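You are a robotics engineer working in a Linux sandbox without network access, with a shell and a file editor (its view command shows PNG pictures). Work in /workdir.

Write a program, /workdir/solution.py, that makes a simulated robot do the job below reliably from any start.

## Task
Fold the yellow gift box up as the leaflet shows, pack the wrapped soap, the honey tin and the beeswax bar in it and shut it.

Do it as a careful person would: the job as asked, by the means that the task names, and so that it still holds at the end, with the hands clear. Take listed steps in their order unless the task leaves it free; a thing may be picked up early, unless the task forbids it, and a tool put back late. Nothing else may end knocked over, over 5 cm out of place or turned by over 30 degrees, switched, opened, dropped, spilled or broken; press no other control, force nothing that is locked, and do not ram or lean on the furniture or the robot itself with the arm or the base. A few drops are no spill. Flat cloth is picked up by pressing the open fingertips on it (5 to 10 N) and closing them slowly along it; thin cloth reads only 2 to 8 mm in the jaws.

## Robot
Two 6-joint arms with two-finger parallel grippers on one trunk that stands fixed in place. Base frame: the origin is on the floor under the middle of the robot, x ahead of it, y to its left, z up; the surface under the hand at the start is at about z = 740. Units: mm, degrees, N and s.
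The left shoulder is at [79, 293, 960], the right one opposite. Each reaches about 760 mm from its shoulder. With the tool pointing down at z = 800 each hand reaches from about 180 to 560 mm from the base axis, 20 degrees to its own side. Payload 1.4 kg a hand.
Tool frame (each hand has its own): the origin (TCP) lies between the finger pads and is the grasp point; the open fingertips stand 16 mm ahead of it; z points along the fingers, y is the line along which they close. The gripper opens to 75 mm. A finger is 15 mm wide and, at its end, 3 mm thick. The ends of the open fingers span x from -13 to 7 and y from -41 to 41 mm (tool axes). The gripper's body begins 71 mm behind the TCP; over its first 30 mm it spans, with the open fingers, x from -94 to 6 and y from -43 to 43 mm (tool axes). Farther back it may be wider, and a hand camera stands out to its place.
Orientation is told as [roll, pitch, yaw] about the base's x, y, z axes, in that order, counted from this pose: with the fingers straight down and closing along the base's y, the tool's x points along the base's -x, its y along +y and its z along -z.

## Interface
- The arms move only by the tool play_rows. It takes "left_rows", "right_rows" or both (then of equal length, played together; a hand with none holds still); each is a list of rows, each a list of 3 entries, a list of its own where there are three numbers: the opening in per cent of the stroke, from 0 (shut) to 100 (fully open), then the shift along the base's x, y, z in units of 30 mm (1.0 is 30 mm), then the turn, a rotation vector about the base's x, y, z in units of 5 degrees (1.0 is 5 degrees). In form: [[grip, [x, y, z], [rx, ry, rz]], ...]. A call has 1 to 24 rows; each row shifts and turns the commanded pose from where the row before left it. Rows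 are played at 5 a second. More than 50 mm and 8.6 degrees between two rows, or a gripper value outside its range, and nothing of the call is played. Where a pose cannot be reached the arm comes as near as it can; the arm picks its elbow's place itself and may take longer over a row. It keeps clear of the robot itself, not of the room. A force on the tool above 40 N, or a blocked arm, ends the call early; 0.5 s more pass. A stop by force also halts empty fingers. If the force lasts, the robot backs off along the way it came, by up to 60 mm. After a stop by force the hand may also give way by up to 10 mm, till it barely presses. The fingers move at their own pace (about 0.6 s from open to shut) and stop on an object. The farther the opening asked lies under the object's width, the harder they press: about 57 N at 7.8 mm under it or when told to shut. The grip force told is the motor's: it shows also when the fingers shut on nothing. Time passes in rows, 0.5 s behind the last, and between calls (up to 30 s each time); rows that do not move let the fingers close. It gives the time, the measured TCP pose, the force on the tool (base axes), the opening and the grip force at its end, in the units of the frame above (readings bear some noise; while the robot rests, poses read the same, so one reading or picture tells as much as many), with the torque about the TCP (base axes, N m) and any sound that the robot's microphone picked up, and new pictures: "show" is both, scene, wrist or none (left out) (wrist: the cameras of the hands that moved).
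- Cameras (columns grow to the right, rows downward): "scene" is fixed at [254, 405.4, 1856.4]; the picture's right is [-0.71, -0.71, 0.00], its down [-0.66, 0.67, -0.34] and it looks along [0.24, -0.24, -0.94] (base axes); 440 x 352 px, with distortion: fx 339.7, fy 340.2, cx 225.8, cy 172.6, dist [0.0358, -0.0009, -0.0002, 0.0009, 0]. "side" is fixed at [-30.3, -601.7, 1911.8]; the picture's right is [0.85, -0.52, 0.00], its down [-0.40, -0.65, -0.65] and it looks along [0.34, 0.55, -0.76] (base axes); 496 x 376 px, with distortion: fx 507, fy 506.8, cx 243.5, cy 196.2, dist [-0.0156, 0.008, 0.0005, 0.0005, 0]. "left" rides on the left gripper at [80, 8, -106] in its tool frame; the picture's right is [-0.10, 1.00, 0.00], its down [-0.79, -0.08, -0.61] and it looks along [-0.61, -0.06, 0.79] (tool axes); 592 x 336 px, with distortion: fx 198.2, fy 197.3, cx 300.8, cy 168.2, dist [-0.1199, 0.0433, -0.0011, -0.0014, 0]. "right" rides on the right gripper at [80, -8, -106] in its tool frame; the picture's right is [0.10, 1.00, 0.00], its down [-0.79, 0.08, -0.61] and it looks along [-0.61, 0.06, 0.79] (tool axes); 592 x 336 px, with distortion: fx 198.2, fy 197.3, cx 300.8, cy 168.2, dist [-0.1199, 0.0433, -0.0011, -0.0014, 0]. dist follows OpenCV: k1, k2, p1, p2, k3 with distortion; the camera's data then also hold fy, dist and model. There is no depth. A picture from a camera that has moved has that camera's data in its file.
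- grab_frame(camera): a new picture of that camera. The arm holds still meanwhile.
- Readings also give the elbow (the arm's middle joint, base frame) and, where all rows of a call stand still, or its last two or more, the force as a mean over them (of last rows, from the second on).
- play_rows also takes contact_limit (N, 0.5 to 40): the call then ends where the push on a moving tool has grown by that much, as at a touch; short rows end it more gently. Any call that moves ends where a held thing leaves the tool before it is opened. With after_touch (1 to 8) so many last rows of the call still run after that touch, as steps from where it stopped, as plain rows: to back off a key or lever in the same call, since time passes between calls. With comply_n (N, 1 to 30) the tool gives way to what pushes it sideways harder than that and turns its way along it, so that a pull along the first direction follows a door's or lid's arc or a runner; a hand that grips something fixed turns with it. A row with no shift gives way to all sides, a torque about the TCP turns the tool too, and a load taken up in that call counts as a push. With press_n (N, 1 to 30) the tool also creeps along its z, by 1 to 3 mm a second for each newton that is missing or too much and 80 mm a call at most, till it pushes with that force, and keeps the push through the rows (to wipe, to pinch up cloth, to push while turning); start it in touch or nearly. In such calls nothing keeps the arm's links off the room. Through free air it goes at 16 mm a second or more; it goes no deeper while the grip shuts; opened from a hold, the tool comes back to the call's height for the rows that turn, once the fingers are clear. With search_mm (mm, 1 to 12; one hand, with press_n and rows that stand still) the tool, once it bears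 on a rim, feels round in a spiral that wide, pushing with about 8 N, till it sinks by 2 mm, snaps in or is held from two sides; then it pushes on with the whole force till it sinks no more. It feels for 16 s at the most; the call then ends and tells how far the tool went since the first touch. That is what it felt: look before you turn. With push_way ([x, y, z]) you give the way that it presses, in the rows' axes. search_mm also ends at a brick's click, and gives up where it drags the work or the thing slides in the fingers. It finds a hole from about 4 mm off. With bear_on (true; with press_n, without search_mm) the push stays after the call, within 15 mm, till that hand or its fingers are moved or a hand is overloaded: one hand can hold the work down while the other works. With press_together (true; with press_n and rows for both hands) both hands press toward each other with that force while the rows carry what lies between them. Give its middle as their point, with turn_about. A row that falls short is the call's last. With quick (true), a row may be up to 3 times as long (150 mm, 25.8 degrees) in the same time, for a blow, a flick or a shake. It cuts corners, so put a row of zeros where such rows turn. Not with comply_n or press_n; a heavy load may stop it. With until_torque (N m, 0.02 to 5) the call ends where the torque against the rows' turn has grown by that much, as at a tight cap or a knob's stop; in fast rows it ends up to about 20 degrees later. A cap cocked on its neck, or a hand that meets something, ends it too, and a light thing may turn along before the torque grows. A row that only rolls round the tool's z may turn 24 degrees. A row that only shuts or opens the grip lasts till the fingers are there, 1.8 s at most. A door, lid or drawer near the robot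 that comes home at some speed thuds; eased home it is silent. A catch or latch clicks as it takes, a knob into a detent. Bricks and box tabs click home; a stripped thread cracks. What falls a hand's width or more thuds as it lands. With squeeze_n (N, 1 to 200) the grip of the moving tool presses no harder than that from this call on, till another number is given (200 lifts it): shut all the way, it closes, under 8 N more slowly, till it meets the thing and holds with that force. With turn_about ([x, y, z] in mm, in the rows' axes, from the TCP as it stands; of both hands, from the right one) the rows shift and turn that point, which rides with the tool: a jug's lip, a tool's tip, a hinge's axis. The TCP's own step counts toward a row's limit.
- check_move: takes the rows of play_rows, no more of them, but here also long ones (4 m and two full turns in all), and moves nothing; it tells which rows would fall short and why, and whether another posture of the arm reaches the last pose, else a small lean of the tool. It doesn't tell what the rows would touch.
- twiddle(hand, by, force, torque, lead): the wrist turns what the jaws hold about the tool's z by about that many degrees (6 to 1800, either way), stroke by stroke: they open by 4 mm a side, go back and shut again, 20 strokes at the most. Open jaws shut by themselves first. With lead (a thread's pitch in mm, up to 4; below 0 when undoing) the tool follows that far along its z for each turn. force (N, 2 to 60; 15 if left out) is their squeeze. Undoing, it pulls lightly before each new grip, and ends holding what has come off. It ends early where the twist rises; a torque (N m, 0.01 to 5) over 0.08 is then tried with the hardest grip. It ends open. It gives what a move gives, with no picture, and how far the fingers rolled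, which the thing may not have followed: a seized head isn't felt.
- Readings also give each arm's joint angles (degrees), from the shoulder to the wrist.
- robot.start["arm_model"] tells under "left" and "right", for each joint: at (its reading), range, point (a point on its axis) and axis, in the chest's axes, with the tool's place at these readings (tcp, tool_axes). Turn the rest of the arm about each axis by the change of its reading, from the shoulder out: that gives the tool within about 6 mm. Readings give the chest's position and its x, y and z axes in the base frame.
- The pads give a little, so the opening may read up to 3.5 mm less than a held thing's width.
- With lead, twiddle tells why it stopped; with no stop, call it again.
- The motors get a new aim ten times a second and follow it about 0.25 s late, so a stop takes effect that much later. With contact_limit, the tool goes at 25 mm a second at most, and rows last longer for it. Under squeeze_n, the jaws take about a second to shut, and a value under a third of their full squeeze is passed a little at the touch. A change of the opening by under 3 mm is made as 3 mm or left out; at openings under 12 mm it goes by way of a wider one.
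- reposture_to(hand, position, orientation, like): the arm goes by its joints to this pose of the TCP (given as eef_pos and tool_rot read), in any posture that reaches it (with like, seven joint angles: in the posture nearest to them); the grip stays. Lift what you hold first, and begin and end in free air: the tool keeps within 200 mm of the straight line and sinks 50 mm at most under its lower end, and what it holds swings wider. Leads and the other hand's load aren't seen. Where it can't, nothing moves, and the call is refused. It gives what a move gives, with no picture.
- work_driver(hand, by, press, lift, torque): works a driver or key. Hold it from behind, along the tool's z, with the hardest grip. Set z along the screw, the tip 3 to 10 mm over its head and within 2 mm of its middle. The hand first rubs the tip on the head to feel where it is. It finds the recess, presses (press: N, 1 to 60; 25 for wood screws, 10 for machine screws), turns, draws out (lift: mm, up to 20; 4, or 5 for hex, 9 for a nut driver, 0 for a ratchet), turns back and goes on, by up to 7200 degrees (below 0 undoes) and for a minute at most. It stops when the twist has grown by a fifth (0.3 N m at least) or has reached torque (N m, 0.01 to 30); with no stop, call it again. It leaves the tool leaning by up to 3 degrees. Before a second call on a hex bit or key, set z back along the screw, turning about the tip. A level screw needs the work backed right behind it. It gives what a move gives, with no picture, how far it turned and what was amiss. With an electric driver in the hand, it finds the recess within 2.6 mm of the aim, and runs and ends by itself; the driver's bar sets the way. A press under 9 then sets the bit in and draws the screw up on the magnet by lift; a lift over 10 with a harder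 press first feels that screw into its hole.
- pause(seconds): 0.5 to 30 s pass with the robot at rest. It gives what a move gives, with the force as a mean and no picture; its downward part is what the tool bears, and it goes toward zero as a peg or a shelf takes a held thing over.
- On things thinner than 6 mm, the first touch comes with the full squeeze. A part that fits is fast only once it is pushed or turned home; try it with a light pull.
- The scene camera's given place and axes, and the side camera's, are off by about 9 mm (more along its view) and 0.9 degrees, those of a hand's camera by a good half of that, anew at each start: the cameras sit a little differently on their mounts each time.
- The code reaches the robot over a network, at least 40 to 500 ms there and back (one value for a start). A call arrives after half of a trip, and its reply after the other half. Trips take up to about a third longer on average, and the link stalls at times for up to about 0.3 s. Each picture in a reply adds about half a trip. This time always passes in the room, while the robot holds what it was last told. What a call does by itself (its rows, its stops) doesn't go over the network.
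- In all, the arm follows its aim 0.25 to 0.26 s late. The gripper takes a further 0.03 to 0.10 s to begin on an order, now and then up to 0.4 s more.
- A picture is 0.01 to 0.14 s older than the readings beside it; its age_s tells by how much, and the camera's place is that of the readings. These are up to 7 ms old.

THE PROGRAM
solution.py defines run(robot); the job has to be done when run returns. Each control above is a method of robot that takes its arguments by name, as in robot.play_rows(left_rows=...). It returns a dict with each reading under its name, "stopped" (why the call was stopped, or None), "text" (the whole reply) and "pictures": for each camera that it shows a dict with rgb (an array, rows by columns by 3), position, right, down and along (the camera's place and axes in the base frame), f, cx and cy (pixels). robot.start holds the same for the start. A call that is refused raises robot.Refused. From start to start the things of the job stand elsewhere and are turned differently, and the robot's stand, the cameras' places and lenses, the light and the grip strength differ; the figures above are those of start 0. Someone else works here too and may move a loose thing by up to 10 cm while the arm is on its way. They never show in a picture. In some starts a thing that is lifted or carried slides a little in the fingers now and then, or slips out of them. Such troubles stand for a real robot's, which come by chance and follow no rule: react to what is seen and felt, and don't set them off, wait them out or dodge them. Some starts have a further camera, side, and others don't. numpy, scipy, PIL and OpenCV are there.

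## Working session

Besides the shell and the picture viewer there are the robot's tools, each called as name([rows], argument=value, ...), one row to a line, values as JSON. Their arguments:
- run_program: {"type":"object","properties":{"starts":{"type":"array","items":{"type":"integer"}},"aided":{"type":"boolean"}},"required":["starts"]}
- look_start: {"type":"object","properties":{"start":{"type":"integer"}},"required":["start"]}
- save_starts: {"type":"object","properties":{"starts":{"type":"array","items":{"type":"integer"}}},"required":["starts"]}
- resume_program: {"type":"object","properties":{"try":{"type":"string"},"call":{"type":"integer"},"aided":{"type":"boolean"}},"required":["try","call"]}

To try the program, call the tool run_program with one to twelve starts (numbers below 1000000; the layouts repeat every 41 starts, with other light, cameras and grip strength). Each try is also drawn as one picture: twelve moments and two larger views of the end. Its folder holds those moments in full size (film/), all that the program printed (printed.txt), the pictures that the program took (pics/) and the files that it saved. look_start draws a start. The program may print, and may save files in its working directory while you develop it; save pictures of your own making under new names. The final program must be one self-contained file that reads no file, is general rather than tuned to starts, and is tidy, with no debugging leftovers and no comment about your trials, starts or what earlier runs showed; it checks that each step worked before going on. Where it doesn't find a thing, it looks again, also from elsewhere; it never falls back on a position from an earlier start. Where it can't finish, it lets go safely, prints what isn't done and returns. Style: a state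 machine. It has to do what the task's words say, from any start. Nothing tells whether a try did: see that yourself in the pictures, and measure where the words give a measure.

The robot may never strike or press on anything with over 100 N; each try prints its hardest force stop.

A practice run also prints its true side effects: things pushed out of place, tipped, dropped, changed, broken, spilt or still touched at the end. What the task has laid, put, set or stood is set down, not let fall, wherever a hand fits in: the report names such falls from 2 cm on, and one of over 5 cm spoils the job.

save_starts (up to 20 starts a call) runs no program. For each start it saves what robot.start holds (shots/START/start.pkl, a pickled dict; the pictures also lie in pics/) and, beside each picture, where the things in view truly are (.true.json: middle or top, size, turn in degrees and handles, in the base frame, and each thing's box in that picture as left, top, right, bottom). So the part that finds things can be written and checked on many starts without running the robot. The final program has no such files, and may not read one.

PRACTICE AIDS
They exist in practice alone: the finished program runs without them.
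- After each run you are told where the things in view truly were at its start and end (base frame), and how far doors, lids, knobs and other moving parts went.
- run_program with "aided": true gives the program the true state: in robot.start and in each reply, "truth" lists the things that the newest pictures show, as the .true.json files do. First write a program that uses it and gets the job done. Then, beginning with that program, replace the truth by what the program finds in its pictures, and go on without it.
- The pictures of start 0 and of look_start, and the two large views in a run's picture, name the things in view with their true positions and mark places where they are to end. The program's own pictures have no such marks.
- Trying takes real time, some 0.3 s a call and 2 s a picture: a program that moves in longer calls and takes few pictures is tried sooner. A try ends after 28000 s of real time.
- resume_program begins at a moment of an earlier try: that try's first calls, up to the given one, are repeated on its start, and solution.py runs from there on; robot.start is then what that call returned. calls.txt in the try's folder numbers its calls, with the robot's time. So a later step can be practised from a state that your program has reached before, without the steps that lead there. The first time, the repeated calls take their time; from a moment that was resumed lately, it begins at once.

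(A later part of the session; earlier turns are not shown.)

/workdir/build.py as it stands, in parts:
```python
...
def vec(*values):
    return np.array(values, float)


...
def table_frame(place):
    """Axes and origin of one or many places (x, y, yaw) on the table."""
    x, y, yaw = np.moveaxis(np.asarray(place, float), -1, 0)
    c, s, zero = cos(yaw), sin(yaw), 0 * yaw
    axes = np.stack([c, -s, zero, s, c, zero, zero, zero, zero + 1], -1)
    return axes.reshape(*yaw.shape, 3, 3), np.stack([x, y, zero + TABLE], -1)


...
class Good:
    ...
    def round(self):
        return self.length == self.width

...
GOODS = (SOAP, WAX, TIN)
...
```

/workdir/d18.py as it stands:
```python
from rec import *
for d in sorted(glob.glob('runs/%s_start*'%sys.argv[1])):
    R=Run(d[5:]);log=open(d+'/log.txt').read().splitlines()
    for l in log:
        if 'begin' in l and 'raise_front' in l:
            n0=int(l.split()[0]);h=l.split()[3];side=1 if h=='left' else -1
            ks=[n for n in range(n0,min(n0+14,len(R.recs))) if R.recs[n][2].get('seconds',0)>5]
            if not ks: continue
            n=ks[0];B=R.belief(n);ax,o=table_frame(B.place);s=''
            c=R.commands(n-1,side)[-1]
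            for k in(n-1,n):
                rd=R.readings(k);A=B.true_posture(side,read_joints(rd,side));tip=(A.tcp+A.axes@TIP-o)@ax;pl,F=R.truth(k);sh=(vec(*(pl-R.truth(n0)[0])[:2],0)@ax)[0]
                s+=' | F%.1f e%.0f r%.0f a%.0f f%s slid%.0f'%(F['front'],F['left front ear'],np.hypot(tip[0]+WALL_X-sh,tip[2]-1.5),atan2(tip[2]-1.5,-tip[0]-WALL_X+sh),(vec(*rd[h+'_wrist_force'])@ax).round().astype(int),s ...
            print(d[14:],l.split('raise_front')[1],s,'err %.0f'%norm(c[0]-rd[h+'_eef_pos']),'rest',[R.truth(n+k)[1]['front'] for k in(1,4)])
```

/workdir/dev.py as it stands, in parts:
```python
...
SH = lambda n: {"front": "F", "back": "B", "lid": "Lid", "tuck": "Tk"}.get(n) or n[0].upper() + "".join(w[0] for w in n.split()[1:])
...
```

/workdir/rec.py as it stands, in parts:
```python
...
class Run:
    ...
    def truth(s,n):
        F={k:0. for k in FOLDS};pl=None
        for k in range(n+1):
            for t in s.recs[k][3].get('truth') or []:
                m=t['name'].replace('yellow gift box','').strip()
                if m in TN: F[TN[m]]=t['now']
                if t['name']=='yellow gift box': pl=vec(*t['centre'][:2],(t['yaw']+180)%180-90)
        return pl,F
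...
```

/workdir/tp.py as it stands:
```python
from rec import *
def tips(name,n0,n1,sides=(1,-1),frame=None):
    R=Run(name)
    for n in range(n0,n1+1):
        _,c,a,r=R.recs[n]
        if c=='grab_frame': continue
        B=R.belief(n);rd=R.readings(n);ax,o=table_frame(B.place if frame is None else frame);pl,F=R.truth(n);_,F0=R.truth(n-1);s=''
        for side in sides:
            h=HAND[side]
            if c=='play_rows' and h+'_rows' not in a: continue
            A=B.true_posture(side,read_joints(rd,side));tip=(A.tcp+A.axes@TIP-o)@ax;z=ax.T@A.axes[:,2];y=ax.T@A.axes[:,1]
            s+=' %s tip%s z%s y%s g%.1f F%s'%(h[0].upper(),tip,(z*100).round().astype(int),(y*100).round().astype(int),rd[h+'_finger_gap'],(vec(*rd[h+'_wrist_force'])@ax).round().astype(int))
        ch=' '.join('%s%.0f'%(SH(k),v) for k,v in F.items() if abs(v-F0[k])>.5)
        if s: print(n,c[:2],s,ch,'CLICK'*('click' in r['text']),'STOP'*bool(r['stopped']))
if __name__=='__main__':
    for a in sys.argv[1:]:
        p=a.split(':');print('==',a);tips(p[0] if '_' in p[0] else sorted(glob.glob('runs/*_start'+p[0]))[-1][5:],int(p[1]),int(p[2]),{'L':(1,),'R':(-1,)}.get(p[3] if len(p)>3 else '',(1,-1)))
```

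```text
truly, at the start (base frame, mm): yellow gift box middle [366.0, 196.0, 741.0], turned -82.0 degrees; wrapped soap middle [643.0, -233.0, 756.0], turned -116.0 degrees; yellow gift box inside top [370.0, 196.0, 743.0], turned -82.0 degrees; honey tin middle [479.0, -163.0, 757.0], turned -113.0 degrees; beeswax bar middle [562.0, -199.0, 756.0], turned -109.0 degrees; yellow gift box right front ear middle [296.0, 76.0, 741.0], turned to -0.0 degrees (shut 90.0, open 0.0); yellow gift box front wall middle [279.0, 183.0, 741.0], turned to -0.0 degrees (shut 90.0, open 0.0); yellow gift box right outer wall middle [384.0, 72.0, 741.0], turned to -0.0 degrees (shut 90.0, open 0.0); yellow gift box right wall top middle [390.0, 32.0, 741.0], turned to 0.0 degrees (shut 90.0, open 0.0); yellow gift box right inner wall middle [396.0, -6.0, 741.0], turned to 0.0 degrees (shut 90.0, open 0.0); yellow gift box right back ear middle [467.0, 102.0, 741.0], turned to 0.0 degrees (shut 90.0, open 0.0); yellow gift box back wall middle [453.0, 208.0, 741.0], turned to -0.0 degrees (shut 90.0, open 0.0); yellow gift box left front ear middle [265.0, 289.0, 741.0], turned to -0.0 degrees (shut 90.0, open 0.0); yellow gift box left outer wall middle [348.0, 319.0, 741.0], turned to -0.0 degrees (shut 90.0, open 0.0); yellow gift box left back ear middle [436.0, 315.0, 741.0], turned to 0.0 degrees (shut 90.0, open 0.0); yellow gift box left wall top middle [342.0, 359.0, 741.0], turned to 0.0 degrees (shut 90.0, open 0.0)
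truly, at the end (base frame, mm): yellow gift box inside top [532.0, 45.0, 743.0], turned -51.0 degrees; yellow gift box lid middle [530.0, 43.0, 827.0], turned to 75.0 degrees (shut 90.0, open 0.0); yellow gift box tuck flap middle [491.0, 12.0, 806.0], turned to 102.0 degrees (shut 90.0, open 0.0); yellow gift box front wall middle [488.0, 10.0, 778.0], turned to 89.4 degrees (shut 90.0, open 0.0); yellow gift box left lid wing middle [479.0, 98.0, 800.0], turned to 95.7 degrees (shut 90.0, open 0.0); yellow gift box left wall top middle [475.0, 108.0, 815.0], turned to 81.4 degrees (shut 90.0, open 0.0); yellow gift box right lid wing middle [573.0, -18.0, 800.0], turned to 94.5 degrees (shut 90.0, open 0.0); yellow gift box left inner wall middle [477.0, 106.0, 780.0], turned to 98.0 degrees (shut 90.0, open 0.0); yellow gift box right wall top middle [582.0, -24.0, 815.0], turned to 85.4 degrees (shut 90.0, open 0.0); yellow gift box left outer wall middle [473.0, 111.0, 778.0], turned to 89.7 degrees (shut 90.0, open 0.0); yellow gift box back wall middle [568.0, 74.0, 778.0], turned to 91.0 degrees (shut 90.0, open 0.0); yellow gift box right inner wall middle [580.0, -21.0, 779.0], turned to 94.0 degrees (shut 90.0, open 0.0); yellow gift box right outer wall middle [584.0, -26.0, 778.0], turned to 89.6 degrees (shut 90.0, open 0.0); goods board middle [562.0, -199.0, 744.0], turned -113.0 degrees
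truly, parts that move: yellow gift box right front ear turns from 90 (shut) to 0 (open) degrees: -0 at the start, -25.8 to 139.6 on the way, 89.5 at the end; yellow gift box front wall turns from 90 (shut) to 0 (open) degrees: -0 at the start, -0 to 146 on the way, 89.4 at the end; yellow gift box right outer wall turns from 90 (shut) to 0 (open) degrees: -0 at the start, -0 to 90.3 on the way, 89.6 at the end; yellow gift box right wall top turns from 90 (shut) to 0 (open) degrees: 0 at the start, -0.9 to 89.1 on the way, 85.4 at the end; yellow gift box right inner wall turns from 90 (shut) to 0 (open) degrees: 0 at the start, -1 to 110.9 on the way, 94 at the end; yellow gift box right back ear turns from 90 (shut) to 0 (open) degrees: 0 at the start, 0 to 127 on the way, 89.4 at the end; yellow gift box back wall turns from 90 (shut) to 0 (open) degrees: -0 at the start, -0.8 to 91.1 on the way, 91 at the end; yellow gift box left front ear turns from 90 (shut) to 0 (open) degrees: -0 at the start, -25.8 to 138.2 on the way, 89.5 at the end
Trouble in packing: a move was cut short: stopped in row 4 (right hand): the held thing left the tool; the commanded pose is now the measured one
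Trouble in recovering: the right fingers are 0.0 mm apart, not 41 to 52
Trouble in pressing the lid home: the left hand cannot reach that far
Trouble in withdrawing: the left hand cannot reach that far
Trouble in pressing the lid home: the left hand cannot reach that far
Trouble in withdrawing: the left hand cannot reach that far
Trouble in pressing the lid home: the left hand cannot reach that far
stopped: too many troubles
t 856 in PRESS_LID

start 28: the program ran to its end; ended at 823 s after 491 calls; force stops 0; side effects: none; picture: runs/061_start28/film.png
truly, at the start (base frame, mm): yellow gift box middle [410.0, 41.0, 741.0], turned -87.0 degrees; wrapped soap middle [648.0, -253.0, 756.0], turned -58.0 degrees; yellow gift box inside top [414.0, 41.0, 743.0], turned -87.0 degrees; honey tin middle [502.0, -355.0, 757.0], turned -55.0 degrees; beeswax bar middle [575.0, -303.0, 756.0], turned -51.0 degrees; yellow gift box front wall middle [322.0, 36.0, 741.0], turned to 0.0 degrees (shut 90.0, open 0.0); yellow gift box left front ear middle [318.0, 144.0, 741.0], turned to -0.0 degrees (shut 90.0, open 0.0); yellow gift box right front ear middle [329.0, -71.0, 741.0], turned to -0.0 degrees (shut 90.0, open 0.0); yellow gift box left outer wall middle [404.0, 165.0, 741.0], turned to -0.0 degrees (shut 90.0, open 0.0); yellow gift box right outer wall middle [416.0, -84.0, 741.0], turned to -0.0 degrees (shut 90.0, open 0.0); yellow gift box right inner wall middle [420.0, -163.0, 741.0], turned to 0.0 degrees (shut 90.0, open 0.0); yellow gift box left wall top middle [402.0, 205.0, 741.0], turned to 0.0 degrees (shut 90.0, open 0.0); yellow gift box right wall top middle [418.0, -124.0, 741.0], turned to 0.0 degrees (shut 90.0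, open 0.0); yellow gift box back wall middle [498.0, 45.0, 741.0], turned to -0.0 degrees (shut 90.0, open 0.0); yellow gift box left inner wall middle [400.0, 244.0, 741.0], turned to 0.0 degrees (shut 90.0, open 0.0); yellow gift box left back ear middle [491.0, 152.0, 741.0], turned to 0.0 degrees (shut 90.0, open 0.0)
truly, at the end (base frame, mm): yellow gift box inside top [505.0, 49.0, 743.0], turned -52.0 degrees; goods board middle [575.0, -303.0, 744.0], turned -55.0 degrees
truly, parts that move: yellow gift box front wall turns from 90 (shut) to 0 (open) degrees: 0 at the start, 0 to 144.6 on the way, 89.3 at the end; yellow gift box left front ear turns from 90 (shut) to 0 (open) degrees: -0 at the start, -21.9 to 140.3 on the way, 89.5 at the end; yellow gift box right front ear turns from 90 (shut) to 0 (open) degrees: -0 at the start, -21.9 to 138.4 on the way, 89.5 at the end; yellow gift box left outer wall turns from 90 (shut) to 0 (open) degrees: -0 at the start, -0 to 90.3 on the way, 89.7 at the end; yellow gift box right outer wall turns from 90 (shut) to 0 (open) degrees: -0 at the start, -0 to 90.3 on the way, 89.8 at the end; yellow gift box right inner wall turns from 90 (shut) to 0 (open) degrees: 0 at the start, 0 to 111.5 on the way, 103.7 at the end; yellow gift box left wall top turns from 90 (shut) to 0 (open) degrees: 0 at the start, 0 to 99.4 on the way, 81.6 at the end; yellow gift box right wall top turns from 90 (shut) to 0 (open) degrees: 0 at the start, -0.1 to 80.2 on the way, 75.6 at the end
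Trouble in creasing the front wall: the left fingers are 58.1 mm apart, not 60 to 72
Trouble in withdrawing: the left hand cannot reach that far
The box is folded, packed and shut.
t 822 in DONE

start 37: the program ran to its end; ended at 744 s after 487 calls; force stops 0; side effects: none; picture: runs/061_start37/film.png
truly, at the start (base frame, mm): yellow gift box middle [364.0, 47.0, 741.0], turned -90.0 degrees; wrapped soap middle [628.0, -242.0, 756.0], turned -73.0 degrees; yellow gift box inside top [368.0, 47.0, 743.0], turned -90.0 degrees; honey tin middle [461.0, -302.0, 757.0], turned -70.0 degrees; beeswax bar middle [545.0, -272.0, 756.0], turned -66.0 degrees; yellow gift box front wall middle [276.0, 47.0, 741.0], turned to -0.0 degrees (shut 90.0, open 0.0); yellow gift box right front ear middle [278.0, -61.0, 741.0], turned to -0.0 degrees (shut 90.0, open 0.0); yellow gift box left front ear middle [277.0, 155.0, 741.0], turned to -0.0 degrees (shut 90.0, open 0.0); yellow gift box right inner wall middle [365.0, -157.0, 741.0], turned to 0.0 degrees (shut 90.0, open 0.0); yellow gift box right outer wall middle [364.0, -78.0, 741.0], turned to -0.0 degrees (shut 90.0, open 0.0); yellow gift box left outer wall middle [364.0, 172.0, 741.0], turned to -0.0 degrees (shut 90.0, open 0.0); yellow gift box right wall top middle [364.0, -118.0, 741.0], turned to 0.0 degrees (shut 90.0, open 0.0); yellow gift box back wall middle [452.0, 47.0, 741.0], turned to -0.0 degrees (shut 90.0, open 0.0); yellow gift box left wall top middle [364.0, 212.0, 741.0], turned to 0.0 degrees (shut 90.0, open 0.0); yellow gift box right back ear middle [451.0, -60.0, 741.0], turned to 0.0 degrees (shut 90.0, open 0.0); yellow gift box left back ear middle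 [450.0, 155.0, 741.0], turned to 0.0 degrees (shut 90.0, open 0.0)
truly, at the end (base frame, mm): yellow gift box inside top [503.0, 117.0, 743.0], turned -41.0 degrees; yellow gift box left wall top middle [436.0, 170.0, 815.0], turned to 83.0 degrees (shut 90.0, open 0.0); goods board middle [545.0, -272.0, 744.0], turned -70.0 degrees; yellow gift box left outer wall middle [434.0, 172.0, 778.0], turned to 89.7 degrees (shut 90.0, open 0.0); yellow gift box left inner wall middle [439.0, 167.0, 780.0], turned to 96.4 degrees (shut 90.0, open 0.0); yellow gift box left lid wing middle [445.0, 165.0, 786.0], turned to 94.2 degrees (shut 90.0, open 0.0)
truly, parts that move: yellow gift box front wall turns from 90 (shut) to 0 (open) degrees: -0 at the start, -0 to 147.5 on the way, 89.3 at the end; yellow gift box right front ear turns from 90 (shut) to 0 (open) degrees: -0 at the start, -28.6 to 139.6 on the way, 89.5 at the end; yellow gift box left front ear turns from 90 (shut) to 0 (open) degrees: -0 at the start, -28.6 to 139.8 on the way, 89.5 at the end; yellow gift box right inner wall turns from 90 (shut) to 0 (open) degrees: 0 at the start, -0.9 to 111.6 on the way, 99.1 at the end; yellow gift box right outer wall turns from 90 (shut) to 0 (open) degrees: -0 at the start, -0 to 90.3 on the way, 89.7 at the end; yellow gift box left outer wall turns from 90 (shut) to 0 (open) degrees: -0 at the start, -0 to 90.3 on the way, 89.7 at the end; yellow gift box right wall top turns from 90 (shut) to 0 (open) degrees: 0 at the start, -0.8 to 92.6 on the way, 80.3 at the end; yellow gift box back wall turns from 90 (shut) to 0 (open) degrees: -0 at the start, -0.7 to 91.1 on the way, 91 at the end
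Trouble in packing: a move was cut short: stopped in row 4 (right hand): the held thing left the tool; the commanded pose is now the measured one
Trouble in withdrawing: a move was cut short: stopped in row 1 (right hand): the held thing left the tool; the commanded pose is now the measured one
The box is folded, packed and shut.
t 744 in DONE

start 38: the program ran to its end; ended at 661 s after 452 calls; force stops 0; side effects: none; picture: runs/061_start38/film.png
truly, at the start (base frame, mm): yellow gift box middle [352.0, 236.0, 741.0], turned -103.0 degrees; wrapped soap middle [624.0, -131.0, 756.0], turned -109.0 degrees; yellow gift box inside top [356.0, 236.0, 743.0], turned -103.0 degrees; honey tin middle [453.0, -82.0, 757.0], turned -106.0 degrees; beeswax bar middle [539.0, -107.0, 756.0], turned -102.0 degrees; yellow gift box back wall middle [438.0, 216.0, 741.0], turned to -0.0 degrees (shut 90.0, open 0.0); yellow gift box front wall middle [267.0, 257.0, 741.0], turned to 0.0 degrees (shut 90.0, open 0.0); yellow gift box left back ear middle [461.0, 322.0, 741.0], turned to 0.0 degrees (shut 90.0, open 0.0); yellow gift box left outer wall middle [381.0, 358.0, 741.0], turned to -0.0 degrees (shut 90.0, open 0.0); yellow gift box right back ear middle [412.0, 112.0, 741.0], turned to 0.0 degrees (shut 90.0, open 0.0); yellow gift box right outer wall middle [324.0, 115.0, 741.0], turned to -0.0 degrees (shut 90.0, open 0.0); yellow gift box lid middle [522.0, 197.0, 741.0], turned to -0.0 degrees (shut 90.0, open 0.0); yellow gift box left front ear middle [293.0, 361.0, 741.0], turned to -0.0 degrees (shut 90.0, open 0.0); yellow gift box left wall top middle [390.0, 397.0, 741.0], turned to 0.0 degrees (shut 90.0, open 0.0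); yellow gift box right front ear middle [243.0, 151.0, 741.0], turned to -0.0 degrees (shut 90.0, open 0.0); yellow gift box right wall top middle [315.0, 76.0, 741.0], turned to 0.0 degrees (shut 90.0, open 0.0)
truly, at the end (base frame, mm): yellow gift box middle [473.0, 120.0, 741.0], turned -40.0 degrees; yellow gift box inside top [476.0, 123.0, 743.0], turned -40.0 degrees; yellow gift box left wall top middle [408.0, 175.0, 815.0], turned to 80.9 degrees (shut 90.0, open 0.0); yellow gift box left outer wall middle [406.0, 177.0, 778.0], turned to 89.7 degrees (shut 90.0, open 0.0); yellow gift box left inner wall middle [411.0, 172.0, 780.0], turned to 98.4 degrees (shut 90.0, open 0.0)
truly, parts that move: yellow gift box back wall turns from 90 (shut) to 0 (open) degrees: -0 at the start, -1.1 to 91.1 on the way, 91 at the end; yellow gift box front wall turns from 90 (shut) to 0 (open) degrees: 0 at the start, 0 to 145 on the way, 89.3 at the end; yellow gift box left back ear turns from 90 (shut) to 0 (open) degrees: 0 at the start, 0 to 127 on the way, 89.5 at the end; yellow gift box left outer wall turns from 90 (shut) to 0 (open) degrees: -0 at the start, -0 to 90.3 on the way, 89.7 at the end; yellow gift box right back ear turns from 90 (shut) to 0 (open) degrees: 0 at the start, 0 to 126 on the way, 89.5 at the end; yellow gift box right outer wall turns from 90 (shut) to 0 (open) degrees: -0 at the start, -0.6 to 90.3 on the way, 89.7 at the end; yellow gift box lid turns from 90 (shut) to 0 (open) degrees: -0 at the start, -39.5 to 91.5 on the way, 91.3 at the end; yellow gift box left front ear turns from 90 (shut) to 0 (open) degrees: -0 at the start, -23.1 to 144.7 on the way, 89.5 at the end
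The box is folded, packed and shut.
t 661 in DONE

start 1: the program ran to its end; ended at 774 s after 436 calls; force stops 0; side effects: none; picture: runs/061_start1/film.png
truly, at the start (base frame, mm): yellow gift box middle [472.0, 358.0, 741.0], turned -130.0 degrees; wrapped soap middle [508.0, -51.0, 756.0], turned -38.0 degrees; yellow gift box inside top [475.0, 355.0, 743.0], turned -130.0 degrees; honey tin middle [407.0, -197.0, 757.0], turned -35.0 degrees; beeswax bar middle [458.0, -123.0, 756.0], turned -31.0 degrees; yellow gift box right inner wall middle [340.0, 203.0, 741.0], turned to 0.0 degrees (shut 90.0, open 0.0); yellow gift box right wall top middle [365.0, 233.0, 741.0], turned to 0.0 degrees (shut 90.0, open 0.0); yellow gift box right outer wall middle [391.0, 263.0, 741.0], turned to -0.0 degrees (shut 90.0, open 0.0); yellow gift box right front ear middle [337.0, 332.0, 741.0], turned to -0.0 degrees (shut 90.0, open 0.0); yellow gift box right back ear middle [468.0, 220.0, 741.0], turned to 0.0 degrees (shut 90.0, open 0.0); yellow gift box right lid wing middle [537.0, 167.0, 741.0], turned to 0.0 degrees (shut 90.0, open 0.0); yellow gift box front wall middle [405.0, 415.0, 741.0], turned to 0.0 degrees (shut 90.0, open 0.0); yellow gift box back wall middle [539.0, 301.0, 741.0], turned to -0.0 degrees (shut 90.0, open 0.0); yellow gift box lid middle [605.0, 245.0, 741.0], turned to -0.0 degrees (shut 90.0, open 0.0); goods board middle [458.0, -123.0, 744.0], turned -35.0 degrees; yellow gift box left front ear middle [476.0, 496.0, 741.0], turned to -0.0 degrees (shut 90.0, open 0.0)
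truly, at the end (base frame, mm): yellow gift box middle [492.0, 160.0, 741.0], turned -31.0 degrees; yellow gift box inside top [494.0, 163.0, 743.0], turned -31.0 degrees; yellow gift box left wall top middle [420.0, 204.0, 815.0], turned to 82.4 degrees (shut 90.0, open 0.0); yellow gift box left outer wall middle [417.0, 206.0, 778.0], turned to 89.7 degrees (shut 90.0, open 0.0); yellow gift box left inner wall middle [423.0, 202.0, 780.0], turned to 97.0 degrees (shut 90.0, open 0.0); yellow gift box left lid wing middle [431.0, 200.0, 786.0], turned to 97.8 degrees (shut 90.0, open 0.0); goods board middle [458.0, -123.0, 744.0], turned -35.0 degrees
truly, parts that move: yellow gift box right inner wall turns from 90 (shut) to 0 (open) degrees: 0 at the start, -0.9 to 111.8 on the way, 103 at the end; yellow gift box right wall top turns from 90 (shut) to 0 (open) degrees: 0 at the start, -0.6 to 81.2 on the way, 76.3 at the end; yellow gift box right outer wall turns from 90 (shut) to 0 (open) degrees: -0 at the start, -0 to 90.3 on the way, 89.8 at the end; yellow gift box right front ear turns from 90 (shut) to 0 (open) degrees: -0 at the start, -25.7 to 141.9 on the way, 89.5 at the end; yellow gift box right back ear turns from 90 (shut) to 0 (open) degrees: 0 at the start, 0 to 126.4 on the way, 89.5 at the end; yellow gift box right lid wing turns from 90 (shut) to 0 (open) degrees: 0 at the start, -0.3 to 163.3 on the way, 94.6 at the end; yellow gift box front wall turns from 90 (shut) to 0 (open) degrees: 0 at the start, 0 to 146 on the way, 89.3 at the end; yellow gift box back wall turns from 90 (shut) to 0 (open) degrees: -0 at the start, -0.6 to 91.1 on the way, 91 at the end
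The box is folded, packed and shut.
t 773 in DONE

start 5: the program ran to its end; ended at 724 s after 435 calls; force stops 0; side effects: none; picture: runs/061_start5/film.png
truly, at the start (base frame, mm): yellow gift box middle [330.0, 183.0, 741.0], turned -113.0 degrees; wrapped soap middle [516.0, -223.0, 756.0], turned -123.0 degrees; yellow gift box inside top [334.0, 181.0, 743.0], turned -113.0 degrees; honey tin middle [362.0, -135.0, 757.0], turned -120.0 degrees; beeswax bar middle [440.0, -179.0, 756.0], turned -116.0 degrees; yellow gift box right outer wall middle [282.0, 68.0, 741.0], turned to -0.0 degrees (shut 90.0, open 0.0); yellow gift box right front ear middle [209.0, 117.0, 741.0], turned to -0.0 degrees (shut 90.0, open 0.0); yellow gift box front wall middle [250.0, 217.0, 741.0], turned to 0.0 degrees (shut 90.0, open 0.0); yellow gift box right back ear middle [368.0, 50.0, 741.0], turned to 0.0 degrees (shut 90.0, open 0.0); yellow gift box back wall middle [412.0, 149.0, 741.0], turned to -0.0 degrees (shut 90.0, open 0.0); yellow gift box right wall top middle [267.0, 31.0, 741.0], turned to 0.0 degrees (shut 90.0, open 0.0); yellow gift box right inner wall middle [251.0, -5.0, 741.0], turned to 0.0 degrees (shut 90.0, open 0.0); yellow gift box left outer wall middle [379.0, 298.0, 741.0], turned to -0.0 degrees (shut 90.0, open 0.0); yellow gift box left front ear middle [292.0, 316.0, 741.0], turned to -0.0 degrees (shut 90.0, open 0.0); yellow gift box left back ear middle [452.0, 249.0, 741.0], turned to 0.0 degrees (shut 90.0, open 0.0); yellow gift box right lid wing middle [450.0, 20.0, 741.0], turned to 0.0 degrees (shut 90.0, open 0.0)
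truly, at the end (base frame, mm): yellow gift box inside top [519.0, 34.0, 743.0], turned -50.0 degrees; goods board middle [440.0, -179.0, 744.0], turned -120.0 degrees
truly, parts that move: yellow gift box right outer wall turns from 90 (shut) to 0 (open) degrees: -0 at the start, -0 to 90.3 on the way, 89.7 at the end; yellow gift box right front ear turns from 90 (shut) to 0 (open) degrees: -0 at the start, -20.3 to 139.5 on the way, 89.5 at the end; yellow gift box front wall turns from 90 (shut) to 0 (open) degrees: 0 at the start, 0 to 144 on the way, 89.3 at the end; yellow gift box right back ear turns from 90 (shut) to 0 (open) degrees: 0 at the start, 0 to 125.7 on the way, 89.5 at the end; yellow gift box back wall turns from 90 (shut) to 0 (open) degrees: -0 at the start, -0.5 to 91.1 on the way, 91 at the end; yellow gift box right wall top turns from 90 (shut) to 0 (open) degrees: 0 at the start, -0.1 to 89.4 on the way, 80.9 at the end; yellow gift box right inner wall turns from 90 (shut) to 0 (open) degrees: 0 at the start, -0.4 to 109.2 on the way, 98.5 at the end; yellow gift box left outer wall turns from 90 (shut) to 0 (open) degrees: -0 at the start, -0 to 90.3 on the way, 89.6 at the end
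The box is folded, packed and shut.
t 723 in DONE
```

```bash
cd /workdir && cp -r src src_061
python3 d18.py 061 | cut -c1-175; cat > d20.py <<'E'
from rec import *
for d in sorted(glob.glob('runs/%s_start*'%sys.argv[1])):
    R=Run(d[5:]);T={}
    for n,c,a,r in R.recs:
        for t in r.get('truth') or []: T[t['name']]=(n,t)
    pl,F=R.truth(len(R.recs)-1)
    print(d[14:],pl,' '.join('%s%.0f'%(SH(k),F[k]) for k in('lid','tuck','left wing','right wing','left top','right top')),end=' | ')
    for g in GOODS:
        n,t=T[g.name];p=R.truth(n)[0];ax,o=table_frame(p);print(g.name[-4:],n,((vec(*t['centre'])-o)@ax).round().astype(int),t.get('tilt'),end=' ')
    print()
E
python3 d20.py 061
```

```text
1  [25, 70, -20]  | F143.9 e-19 r52 a139 f[-6 -1 11] slid18 | F146.0 e-26 r52 a141 f[-4  0 10] slid18 err 43 rest [86.4, 86.4]
12  [25, 70, -20]  | F145.0 e-22 r53 a144 f[-7 -1 12] slid7 | F146.0 e-26 r53 a144 f[-5 -1 10] slid7 err 36 rest [86.5, 86.5]
13  [25, 70, -20]  | F146.6 e-26 r60 a144 f[-4  0 12] slid9 | F147.8 e-30 r60 a145 f[-3  2 10] slid9 err 41 rest [87.6, 87.6]
16  [16, 70, 35]  | F19.8 e0 r65 a169 f[2 0 0] slid11 | F19.8 e0 r65 a169 f[-1  0  1] slid11 err 3 rest [19.8, 19.8]
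16  [25, 70, 35]  | F147.7 e-28 r60 a146 f[-2  1 11] slid1 | F148.2 e-32 r60 a147 f[-7 -1 11] slid1 err 39 rest [87.9, 87.9]
26  [25, 70, 35]  | F143.2 e-17 r53 a145 f[-11  -4  10] slid11 | F144.2 e-21 r53 a146 f[-6 -2 11] slid11 err 45 rest [85.3, 85.3]
28  [25, 70, 35]  | F13.5 e0 r63 a176 f[ 2 -1  0] slid3 | F13.5 e0 r63 a177 f[-1  0  1] slid3 err 3 rest [13.5, 13.5]
28  [25, -100, 35]  | F143.3 e-17 r54 a145 f[-6 -1 11] slid8 | F144.6 e-22 r54 a146 f[-6 -1 10] slid8 err 41 rest [85.5, 85.5]
29  [16, 70, 35]  | F145.8 e-24 r59 a145 f[-3  2 10] slid8 | F147.0 e-28 r58 a146 f[-4  0 10] slid8 err 39 rest [87.1, 87.1]
30  [25, 70, 35]  | F139.6 e-9 r44 a143 f[-8  0 10] slid19 | F139.9 e-10 r44 a143 f[-7 -1 10] slid19 err 35 rest [82.6, 82.6]
37  [25, 70, 35]  | F1.0 e0 r51 a-2 f[-14   2   6] slid58 | F1.0 e0 r51 a-1 f[-11   2   5] slid58 err 64 rest [16.1, 16.0]
37  [25, -100, 35]  | F145.9 e-24 r57 a145 f[-6 -1 11] slid2 | F147.5 e-29 r57 a147 f[-5  1 11] slid2 err 34 rest [87.4, 87.4]
38  [25, 70, 35]  | F143.6 e-18 r52 a144 f[-2  3 11] slid13 | F145.0 e-23 r51 a145 f[-5 -1 10] slid13 err 36 rest [85.8, 85.7]
5  [25, 70, 35]  | F143.0 e-16 r52 a143 f[-5 -1 11] slid12 | F144.0 e-20 r52 a144 f[-4  0 10] slid12 err 37 rest [85.2, 85.2]
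1 [492. 160.  59.] Lid91 Tk88 Lw98 Rw95 Lt82 Rt76 | soap 431 [ -8 -19  11] 0  bar 429 [-1 34 11] 0  tin 431 [ -3 -13  29] 0 
12 [528.  42.  39.] Lid75 Tk102 Lw96 Rw94 Lt81 Rt85 | soap 498 [ -8 -22  11] 0  bar 466 [-3 32 11] 0  tin 472 [ -2 -17  29] 0 
13 [589.  91.  43.] Lid79 Tk99 Lw96 Rw96 Lt84 Rt76 | soap 505 [ -9 -19  11] 0  bar 481 [ 1 43 11] 0  tin 505 [ -6 -11  29] 0 
16 [529. 155.  58.] Lid91 Tk88 Lw96 Rw96 Lt83 Rt78 | soap 449 [ -5 -22  11] 0  bar 448 [ 1 32 11] 0  tin 449 [  1 -18  29] 0 
26 [520. 105.  50.] Lid91 Tk88 Lw96 Rw95 Lt83 Rt81 | soap 445 [  0 -21  11] 0  bar 444 [ 4 33 11] 0  tin 445 [  6 -16  29] 0 
28 [502.  47.  38.] Lid91 Tk88 Lw96 Rw94 Lt82 Rt76 | soap 486 [ -6 -21  11] 0  bar 485 [ 7 35 11] 0  tin 486 [ -2 -17  29] 0 
29 [513. 100.  49.] Lid91 Tk88 Lw93 Rw93 Lt83 Rt80 | soap 414 [ -3 -19  11] 0  bar 412 [ 0 32 11] 0  tin 414 [ -1 -16  29] 0 
30 [564. 126.  49.] Lid91 Tk88 Lw95 Rw94 Lt82 Rt78 | soap 428 [ -7 -19  11] 0  bar 427 [ 2 33 11] 0  tin 428 [  0 -15  29] 0 
37 [501. 114.  49.] Lid91 Tk88 Lw94 Rw94 Lt83 Rt80 | soap 482 [ -4 -20  11] 0  bar 481 [-3 33 11] 0  tin 482 [ -1 -16  29] 0 
38 [473. 120.  50.] Lid91 Tk88 Lw94 Rw93 Lt81 Rt78 | soap 447 [ -1 -22  11] 0  bar 445 [ 1 32 11] 0  tin 447 [  1 -17  29] 0 
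5 [516.  32.  40.] Lid91 Tk88 Lw95 Rw95 Lt86 Rt81 | soap 430 [ -4 -22  11] 0  bar 429 [ 2 31 11] 0  tin 430 [  4 -15  29] 0 
7 [464. 348. -10.] Lid0 Tk0 Lw0 Rw0 Lt-0 Rt0 | soap 106 [ 149 -380   16] 0  bar 106 [ 237 -384   16] 0  tin 106 [ 327 -387   17] 0 
```

View /workdir/runs/061_start12/film.png

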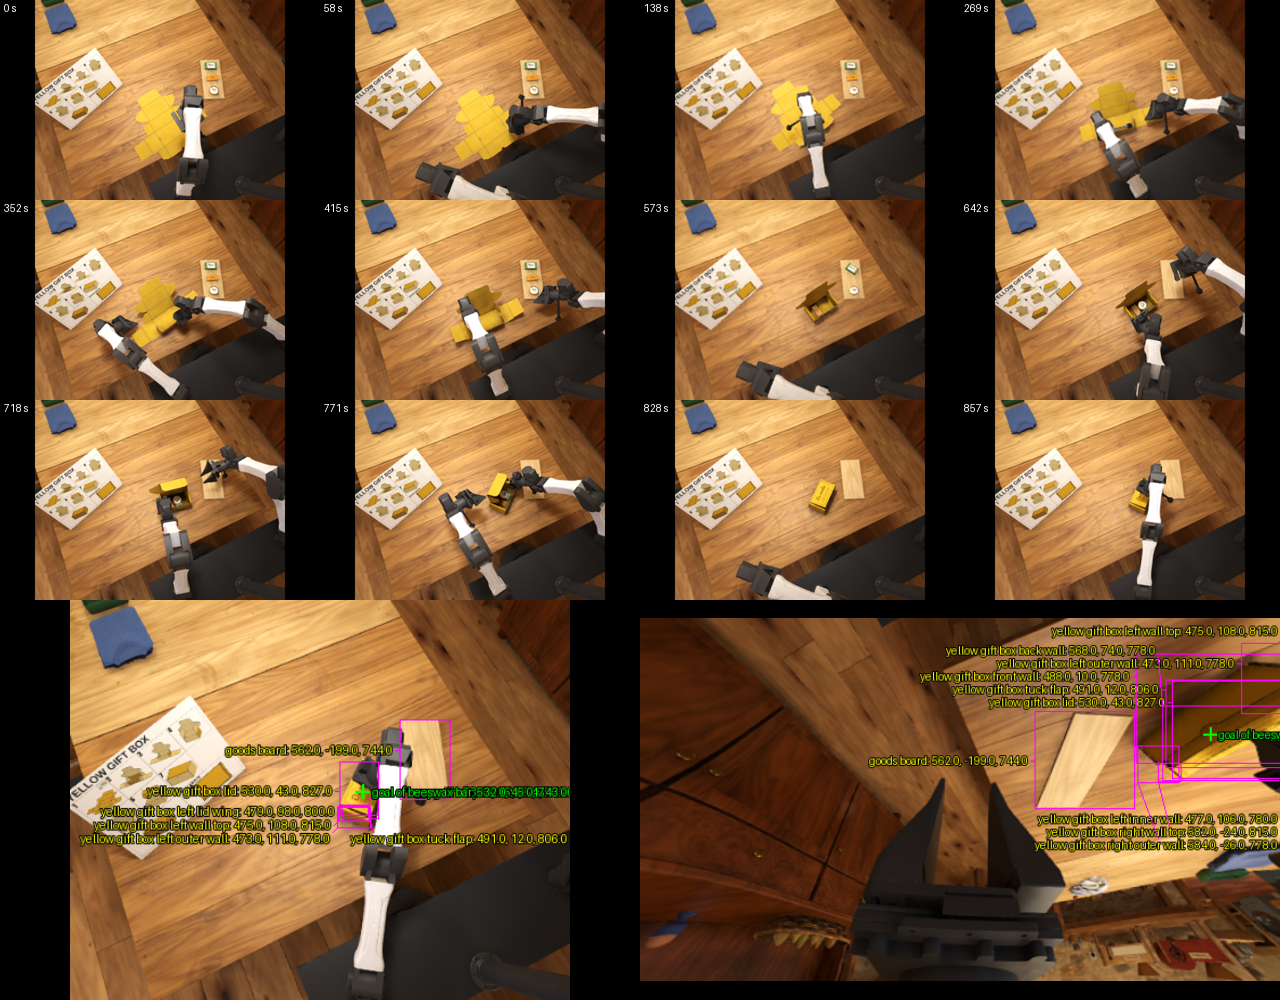

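```bash
cd /workdir && for s in 12 13; do n=$(grep -m1 "begin.*shut_lid" runs/061_start$s/log.txt | awk '{print $1}'); awk -v n=$n '$1>=n && $1<n+19' runs/061_start$s/trace.txt | cut -c1-170; python3 tp.py $s:$((n+5)):$((n+15)) | cut -c1-130; done
```

```text
442 768.1  play_ R1       g50.0/8.8  
442 768.1   begin left shut_lid []
443 770.5  play_ L8       g75.0/8.8 Tk78 box[526.  40.  40.] t0 
445 770.5   look [1] dplace [-3.9 -0.3 -0.4] Rt 81/86
446 773.2  play_ L5       g75.0/8.8  
447 777.0  play_ L15      g36.2/8.8 Lid-3 Tk114 
448 778.3  play_ R2       g36.2/8.8  
449 781.3  play_ R10 200  g36.2/31.8 Rt86 
450 782.6  play_ L3       g36.4/31.8 Lid17 
451 783.8  play_ L1       g36.2/31.8  
452 785.4  play_ L4       g36.4/31.8 Lid36 
453 786.4  play_ L1       g36.4/31.8  
454 787.8  play_ L3       g36.4/31.8 Lid52 box[528.  40.  40.] t0 
455 788.8  play_ L1       g36.4/31.8  
456 789.9  play_ L2       g36.4/31.8 Lid62 box[528.  40.  39.] t0 
457 790.9  play_ L1       g36.4/31.8  
458 792.1  play_ L2       g36.2/31.8 Lid71 
459 793.1  play_ L1       g36.2/31.8  box[528.  41.  39.] t0 
460 796.9  play_ L15      g69.6/31.8 Lid82 Tk97 box[529.  42.  39.] t0 
== 12:447:457
447 pl  L tip[ 44.1  26.9 158.4] z[-23 -91 -35] y[ 85  -1 -53] g36.2 F[ 2 -1  3] Lid-3 Tk114  
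448 pl  R tip[ -5.3 -83.1  59.6] z[ 79   1 -61] y[ -1 100   0] g8.8 F[-1  0  1]   
449 pl  R tip[ -85.  -153.7  157.3] z[ 79   1 -61] y[ -1 100   0] g31.8 F[-7  4 -2] Rt86  
450 pl  L tip[ 11.9  26.8 149.3] z[-12 -91 -40] y[ 97  -2 -24] g36.4 F[ 5 -5  1] Lid17  
451 pl  L tip[ 12.2  26.9 147.8] z[-11 -91 -41] y[ 97  -1 -24] g36.2 F[-3  5  3]   
452 pl  L tip[-11.7  27.  131. ] z[  3 -91 -42] y[99 -1 11] g36.4 F[ 3 -1  4] Lid36  
453 pl  L tip[ -9.5  27.9 130.5] z[  4 -91 -42] y[99 -1 11] g36.4 F[-2  4  3]   
454 pl  L tip[-22.7  26.2 113. ] z[ 15 -91 -40] y[93 -1 37] g36.4 F[ 2 -4  2] Lid52  
455 pl  L tip[-21.   27.1 113.2] z[ 15 -91 -40] y[93 -1 37] g36.4 F[ 0 -4  2]   
456 pl  L tip[-26.6  27.7  99.9] z[ 22 -91 -37] y[85 -1 52] g36.4 F[ 0 -4  0] Lid62  
457 pl  L tip[-26.7  27.7  99.9] z[ 22 -90 -36] y[85 -1 53] g36.4 F[ 0 -1  2]   
393 586.7  play_ R1       g50.0/8.9  
393 586.7   begin left shut_lid []
394 589.1  play_ L9       g74.7/8.9  
396 589.1   look [1] dplace [-0.6 -3.5 -0.4] 
397 591.4  play_ L5       g74.7/8.9  
398 592.3  play_ L1       g74.7/8.9  
399 595.9  play_ L15      g37.0/8.9 Lid-4 Tk114 
400 597.5  play_ R2       g35.5/8.9  box[540.  45.  41.] t1 
401 600.8  play_ R10 200  g37.7/31.8 Rw96 
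402 602.6  play_ L3       g37.4/31.8 Lid15 box[540.  44.  41.] t0 
403 603.4  play_ L1       g37.4/31.8  
404 604.9  play_ L4       g37.0/31.8 Lid34 
405 605.8  play_ L1       g37.0/31.8  
406 607.0  play_ L3       g37.0/31.8 Lid49 
407 607.8  play_ L1       g37.0/31.8 Lid50 
408 608.9  play_ L2       g37.0/31.8 Lid62 Tk114 
409 609.7  play_ L1       g37.0/31.8 Lid63 box[540.  46.  41.] t0 
410 611.5  play_ L2       g36.6/31.8 Lid67 Tk112 box[542.  47.  40.] t0 stopped in row 2 (left hand): the held thing left the tool; the commanded pose is now the measured
410 611.5 TROUBLE a move was cut short: stopped in row 2 (left hand): the held thing left the tool; the commanded pose is now the measured one ['shut_lid', 'follow', 'fol
411 612.5  play_ L2       g36.6/31.8  
== 13:398:408
398 pl  L tip[ 56.8  26.  166.9] z[-38 -91 -19] y[ 44   0 -90] g74.7 F[-4  4  1]   
399 pl  L tip[ 41.2  24.1 157.3] z[-21 -91 -36] y[ 87  -1 -49] g37.0 F[ 3 -2  2] Lid-4 Tk114  
400 pl  R tip[ -7.8 -85.6  57.9] z[ 78   0 -63] y[  1 100   1] g8.9 F[-1  1  0]   
401 pl  R tip[ -83.9 -156.8  160.2] z[ 79  -1 -62] y[  1 100   0] g31.8 F[-2  2  0] Rw96  
402 pl  L tip[ 12.   24.4 148.7] z[-12 -91 -40] y[ 97  -2 -24] g37.4 F[ 1 -1  2] Lid15  
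403 pl  L tip[ 13.3  24.7 148.9] z[-11 -91 -40] y[ 97  -2 -23] g37.4 F[ 0 -2  2]   
404 pl  L tip[-10.2  24.5 133.9] z[  3 -91 -41] y[99 -2 12] g37.0 F[ 3 -3  1] Lid34  
405 pl  L tip[ -8.9  25.1 133.7] z[  4 -91 -41] y[99 -1 12] g37.0 F[ 0 -1  2]   
406 pl  L tip[-22.7  25.1 115.8] z[ 14 -91 -39] y[93 -2 37] g37.0 F[-1  0  5] Lid49  
407 pl  L tip[-21.5  25.5 115.1] z[ 15 -91 -39] y[93 -1 38] g37.0 F[ 1 -1  4] Lid50  
408 pl  L tip[-29.1  25.1  98.7] z[ 21 -91 -37] y[85 -2 52] g37.0 F[0 0 4] Lid62 Tk114  
```

```bash
cd /workdir && for s in 12 26 16; do n=$(grep -m1 "begin.*shut_lid" runs/061_start$s/log.txt | awk '{print $1}'); awk -v n=$n '$1>=n+17 && $1<n+30' runs/061_start$s/trace.txt | cut -c1-150; python3 tp.py $s:$((n+16)):$((n+26)) | cut -c1-140; done; awk '$1>=410' runs/061_start13/log.txt | cut -c1-200 | head -24
```

```text
459 793.1  play_ L1       g36.2/31.8  box[528.  41.  39.] t0 
460 796.9  play_ L15      g69.6/31.8 Lid82 Tk97 box[529.  42.  39.] t0 
461 797.9  play_ L1       g69.6/31.8  
462 799.0  play_ L1       g69.6/31.8  
463 800.0  play_ L1       g69.6/31.8  
464 801.0  play_ L1       g69.6/31.8  
465 804.8  pause 3        g69.6/31.8  
466 806.9  play_ L7       g69.6/31.8 Lid74 Tk103 
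469 806.9   look [1] dplace [-5.9 -0.2  0.2] Lid 76/74 Tk 95/103
469 806.9 PRESS_LID  at [523.  42.  39.]  | true Rfe90 F89 Ro90 Rt85 Ri94 Rbe89 B91 Lfe90 Lo90 Lbe90 Lt81 Li98 Lw96 Lid74 Tk103 Rw94
469 806.9   begin left press_lid []
470 810.3  play_ R5       g69.6/31.8  
471 814.7  play_ L18      g0.0/31.8  
== 12:458:468
458 pl  L tip[-30.1  27.6  86.3] z[ 28 -90 -33] y[75 -1 66] g36.2 F[-1 -1  5] Lid71  
459 pl  L tip[-29.8  28.1  86.9] z[ 28 -90 -32] y[74  0 67] g36.2 F[-1 -1  4]   
460 pl  L tip[-36.6  30.6  83.6] z[  6 -89 -45] y[100   5   2] g69.6 F[2 1 6] Lid82 Tk97  
461 pl  L tip[-50.8  25.2  87.4] z[  1 -90 -44] y[100   1  -1] g69.6 F[1 0 0]   
462 pl  L tip[-49.3  19.9  84.6] z[  1 -91 -41] y[100   1   0] g69.6 F[-1  3  8]   
463 pl  L tip[-50.7  19.8  84.7] z[  1 -91 -41] y[100   1   1] g69.6 F[ 2 -1  7]   
464 pl  L tip[-51.8  20.1  82.9] z[  1 -91 -41] y[100   1   1] g69.6 F[ 1  1 11]   
465 pa  L tip[-51.7  20.2  83. ] z[  1 -91 -41] y[100   1   1] g69.6 F[ 2  0 10] R tip[ -84.8 -155.6  158.3] z[ 79   1 -61] y[ -1 100   0] g
466 pl  L tip[-50.3  22.7 161.9] z[  0 -91 -42] y[100   0   1] g69.6 F[ 0  0 -3] Lid74 Tk103  
438 721.7  play_ L1       g70.2/31.9  
439 722.6  play_ L1       g70.2/31.9  
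440 723.5  play_ L1       g70.2/31.9  
441 724.5  play_ L1       g70.2/31.9  
442 728.2  pause 3        g70.2/31.9  
443 730.4  play_ L7       g70.2/31.9  
446 730.4   look [1] dplace [ 6.4 -2.4 -1.1] Lid 89/91
446 730.4 FINISH  at [526. 103.  49.]  | true Rfe90 Rt81 Ri99 Ro90 F89 Rbe90 B91 Lfe90 Rw95 Lo90 Lt83 Li96 Lbe90 Lid91 Tk88 Lw96
447 735.5  play_ R14      g70.2/31.9  
448 739.2  play_ L15      g70.2/31.9  
450 739.2   look [] dplace [ 6.  -2.7 -1. ] Lid 96/91
450 739.2 DONE  at [526. 102.  49.]  | true Rfe90 Rt81 Ri99 Ro90 F89 Rbe90 B91 Lfe90 Rw95 Lo90 Lt83 Li96 Lbe90 Lid91 Tk88 Lw96
== 26:437:447
437 pl  L tip[-48.2  33.4  76.8] z[  2 -88 -47] y[100   3  -1] g70.2 F[0 2 6] Lid92 Tk88  
438 pl  L tip[-54.8  31.4  77.4] z[  0 -88 -47] y[100   1  -2] g70.2 F[0 1 0]   
439 pl  L tip[-54.   24.6  75.9] z[  0 -90 -44] y[100   0  -1] g70.2 F[0 0 8]   
440 pl  L tip[-53.8  25.   76.2] z[ -1 -90 -43] y[100   0  -1] g70.2 F[-1 -2  3]   
441 pl  L tip[-53.7  26.   74.9] z[ -1 -90 -44] y[100  -1   0] g70.2 F[-1  0  9]   
442 pa  L tip[-53.8  25.9  74.9] z[ -1 -90 -44] y[100  -1   0] g70.2 F[-1 -1  8] R tip[ -88.  -154.3  158. ] z[ 79   0 -61] y[  0 100   1] g
443 pl  L tip[-53.3  20.5 161.7] z[ -1 -91 -42] y[100  -1   0] g70.2 F[-1  1 -2]   
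447 pl  R tip[-545.  -117.1  273.3] z[  6 -12 -99] y[97 25  3] g31.9 F[ 0 -1  1]   
441 684.2  play_ L15      g69.5/31.9 Lid92 Tk88 box[529. 155.  58.] t0 
442 685.2  play_ L1       g69.5/31.9  
443 686.0  play_ L1       g69.5/31.9  
444 686.8  play_ L1       g69.5/31.9  
445 687.5  play_ L1       g69.5/31.9  
446 691.1  pause 3        g69.5/31.9  
447 693.1  play_ L7       g69.5/31.9  
450 693.1   look [1] dplace [10.6 -2.8  0.9] Lid 88/91
450 693.1 FINISH  at [540. 152.  59.]  | true F89 Lo90 B91 Lfe90 Lbe90 Lt83 Ro90 Rfe90 Rbe90 Li96 Lid91 Lw96 Rt78 Rw96 Ri101 Tk88
451 697.8  play_ R17      g69.5/31.9  
452 701.2  play_ L14      g69.5/31.9  
== 16:440:450
440 pl  L tip[-28.2  29.   87.3] z[ 27 -91 -32] y[75 -1 66] g36.1 F[ 1 -2  7] Lid71  
441 pl  L tip[-37.   35.8  76.7] z[  5 -88 -48] y[100   5   1] g69.5 F[-1  2  4] Lid92 Tk88  
442 pl  L tip[-53.5  33.5  77.1] z[  0 -88 -47] y[100   0  -1] g69.5 F[0 2 5]   
443 pl  L tip[-55.  26.  76.] z[  0 -90 -44] y[100   0  -1] g69.5 F[1 3 6]   
444 pl  L tip[-53.3  25.8  75.8] z[  0 -90 -44] y[100   0   0] g69.5 F[1 2 3]   
445 pl  L tip[-53.7  26.6  74.5] z[ -1 -90 -44] y[100   0  -1] g69.5 F[-2  3  9]   
446 pa  L tip[-53.9  26.5  74.7] z[ -1 -90 -44] y[100   0  -1] g69.5 F[0 1 7] R tip[ -86.8 -158.5  160. ] z[ 79   0 -62] y[  0 100   0] g31.
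447 pl  L tip[-52.5  22.6 160.6] z[  0 -91 -42] y[100  -1   1] g69.5 F[ 0 -1 -2]   
410 611.5 TROUBLE a move was cut short: stopped in row 2 (left hand): the held thing left the tool; the commanded pose is now the measured one ['shut_lid', 'follow', 'follow', 'flush', 'play']
420 623.6   look [1, -1] dplace [-1.3 -2.8 -0.2] Rw 96/95 Lid 59/56 Tk 114/110 Lw 102/96
420 623.6 PRESS_LID  at [535.  48.  41.]  | true Ri103 Rt76 Ro90 Rbe90 Rfe90 Rw95 B91 F90 Lid56 Tk110 Lfe90 Lo90 Lt84 Li95 Lbe90 Lw96
420 623.6   begin left press_lid []
423 630.0   look [1] dplace [-1.7 -3.2 -0.2] Lw 102/96
423 630.0 TROUBLE the left hand cannot reach that far ['press_lid', 'follow', 'follow', 'between']
433 639.7   look [1, -1] dplace [-2.  -3.2 -0.6] Rw 96/95 Lid 39/58 Tk 79/109 Lw 102/96
433 639.7 SHUT_LID  at [534.  48.  40.]  | true Ri103 Rt76 Ro90 Rbe90 Rfe90 Rw95 B91 F90 Lid58 Tk109 Lfe90 Lo90 Lt84 Li95 Lbe90 Lw96
433 639.7   begin right grip_wall [52]
436 646.0   look [-1] dplace [-2.2 -3.7 -0.4] Lw 102/96
439 651.3 TROUBLE the right fingers are 0.0 mm apart, not 4 to 14 ['shut_lid', 'lid_station', 'station', 'bring', 'hold', 'follow', 'follow', 'verify']
449 660.4   fit ok ['scene', 'side', 'left', 'right'] 679/705 chi 28
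449 660.4   look [1, -1] dplace [-1.9 -3.1 -0.4] Rw 97/95 Lid 35/35 Tk 90/82 Lw -9/96
449 660.4 FOLD_WING 1 at [548.  65.  50.]  | true Ri102 Rt77 Ro90 Rbe90 Rfe90 Rw95 B90 F90 Lid35 Tk82 Lfe90 Lo90 Lt84 Li95 Lbe90 Lw96
449 660.4   begin right grip_wall [52]
452 665.9   look [-1] dplace [-1.9 -3.  -0.3] Tk 87/82 Lw -8/96
456 671.8   begin left fold_wing []
459 675.8   fit FAILED ['scene', 'left'] 64/472 chi 1
459 675.8 FOLD_WING 1 at [571.  94.  51.] {'r': 'wall'} | true Ri104 Rt76 Ro90 Rbe90 Rfe90 Rw95 B90 F89 Lid38 Tk104 Lfe90 Lo90 Lt84 Li95 Lbe90 Lw96
460 677.4   begin left fold_wing []
463 678.4   look [1] dplace [-0.6 -2.2  0.1] Ri 99/104 Tk 90/104 Lw -8/96
479 697.9   fit ok ['scene', 'side', 'left'] 504/508 chi 47
479 697.9   look [1] dplace [-0.7 -0.8  0.6] Ri 99/104 Tk 95/104 Lw 96/96
479 697.9 SHUT_LID  at [587.  84.  48.] {'r': 'wall'} | true Ri104 Rt76 Ro90 Rbe90 Rfe90 Rw95 B90 F89 Lid38 Tk104 Lfe90 Lo90 Lt84 Li95 Lbe90 Lw96
```

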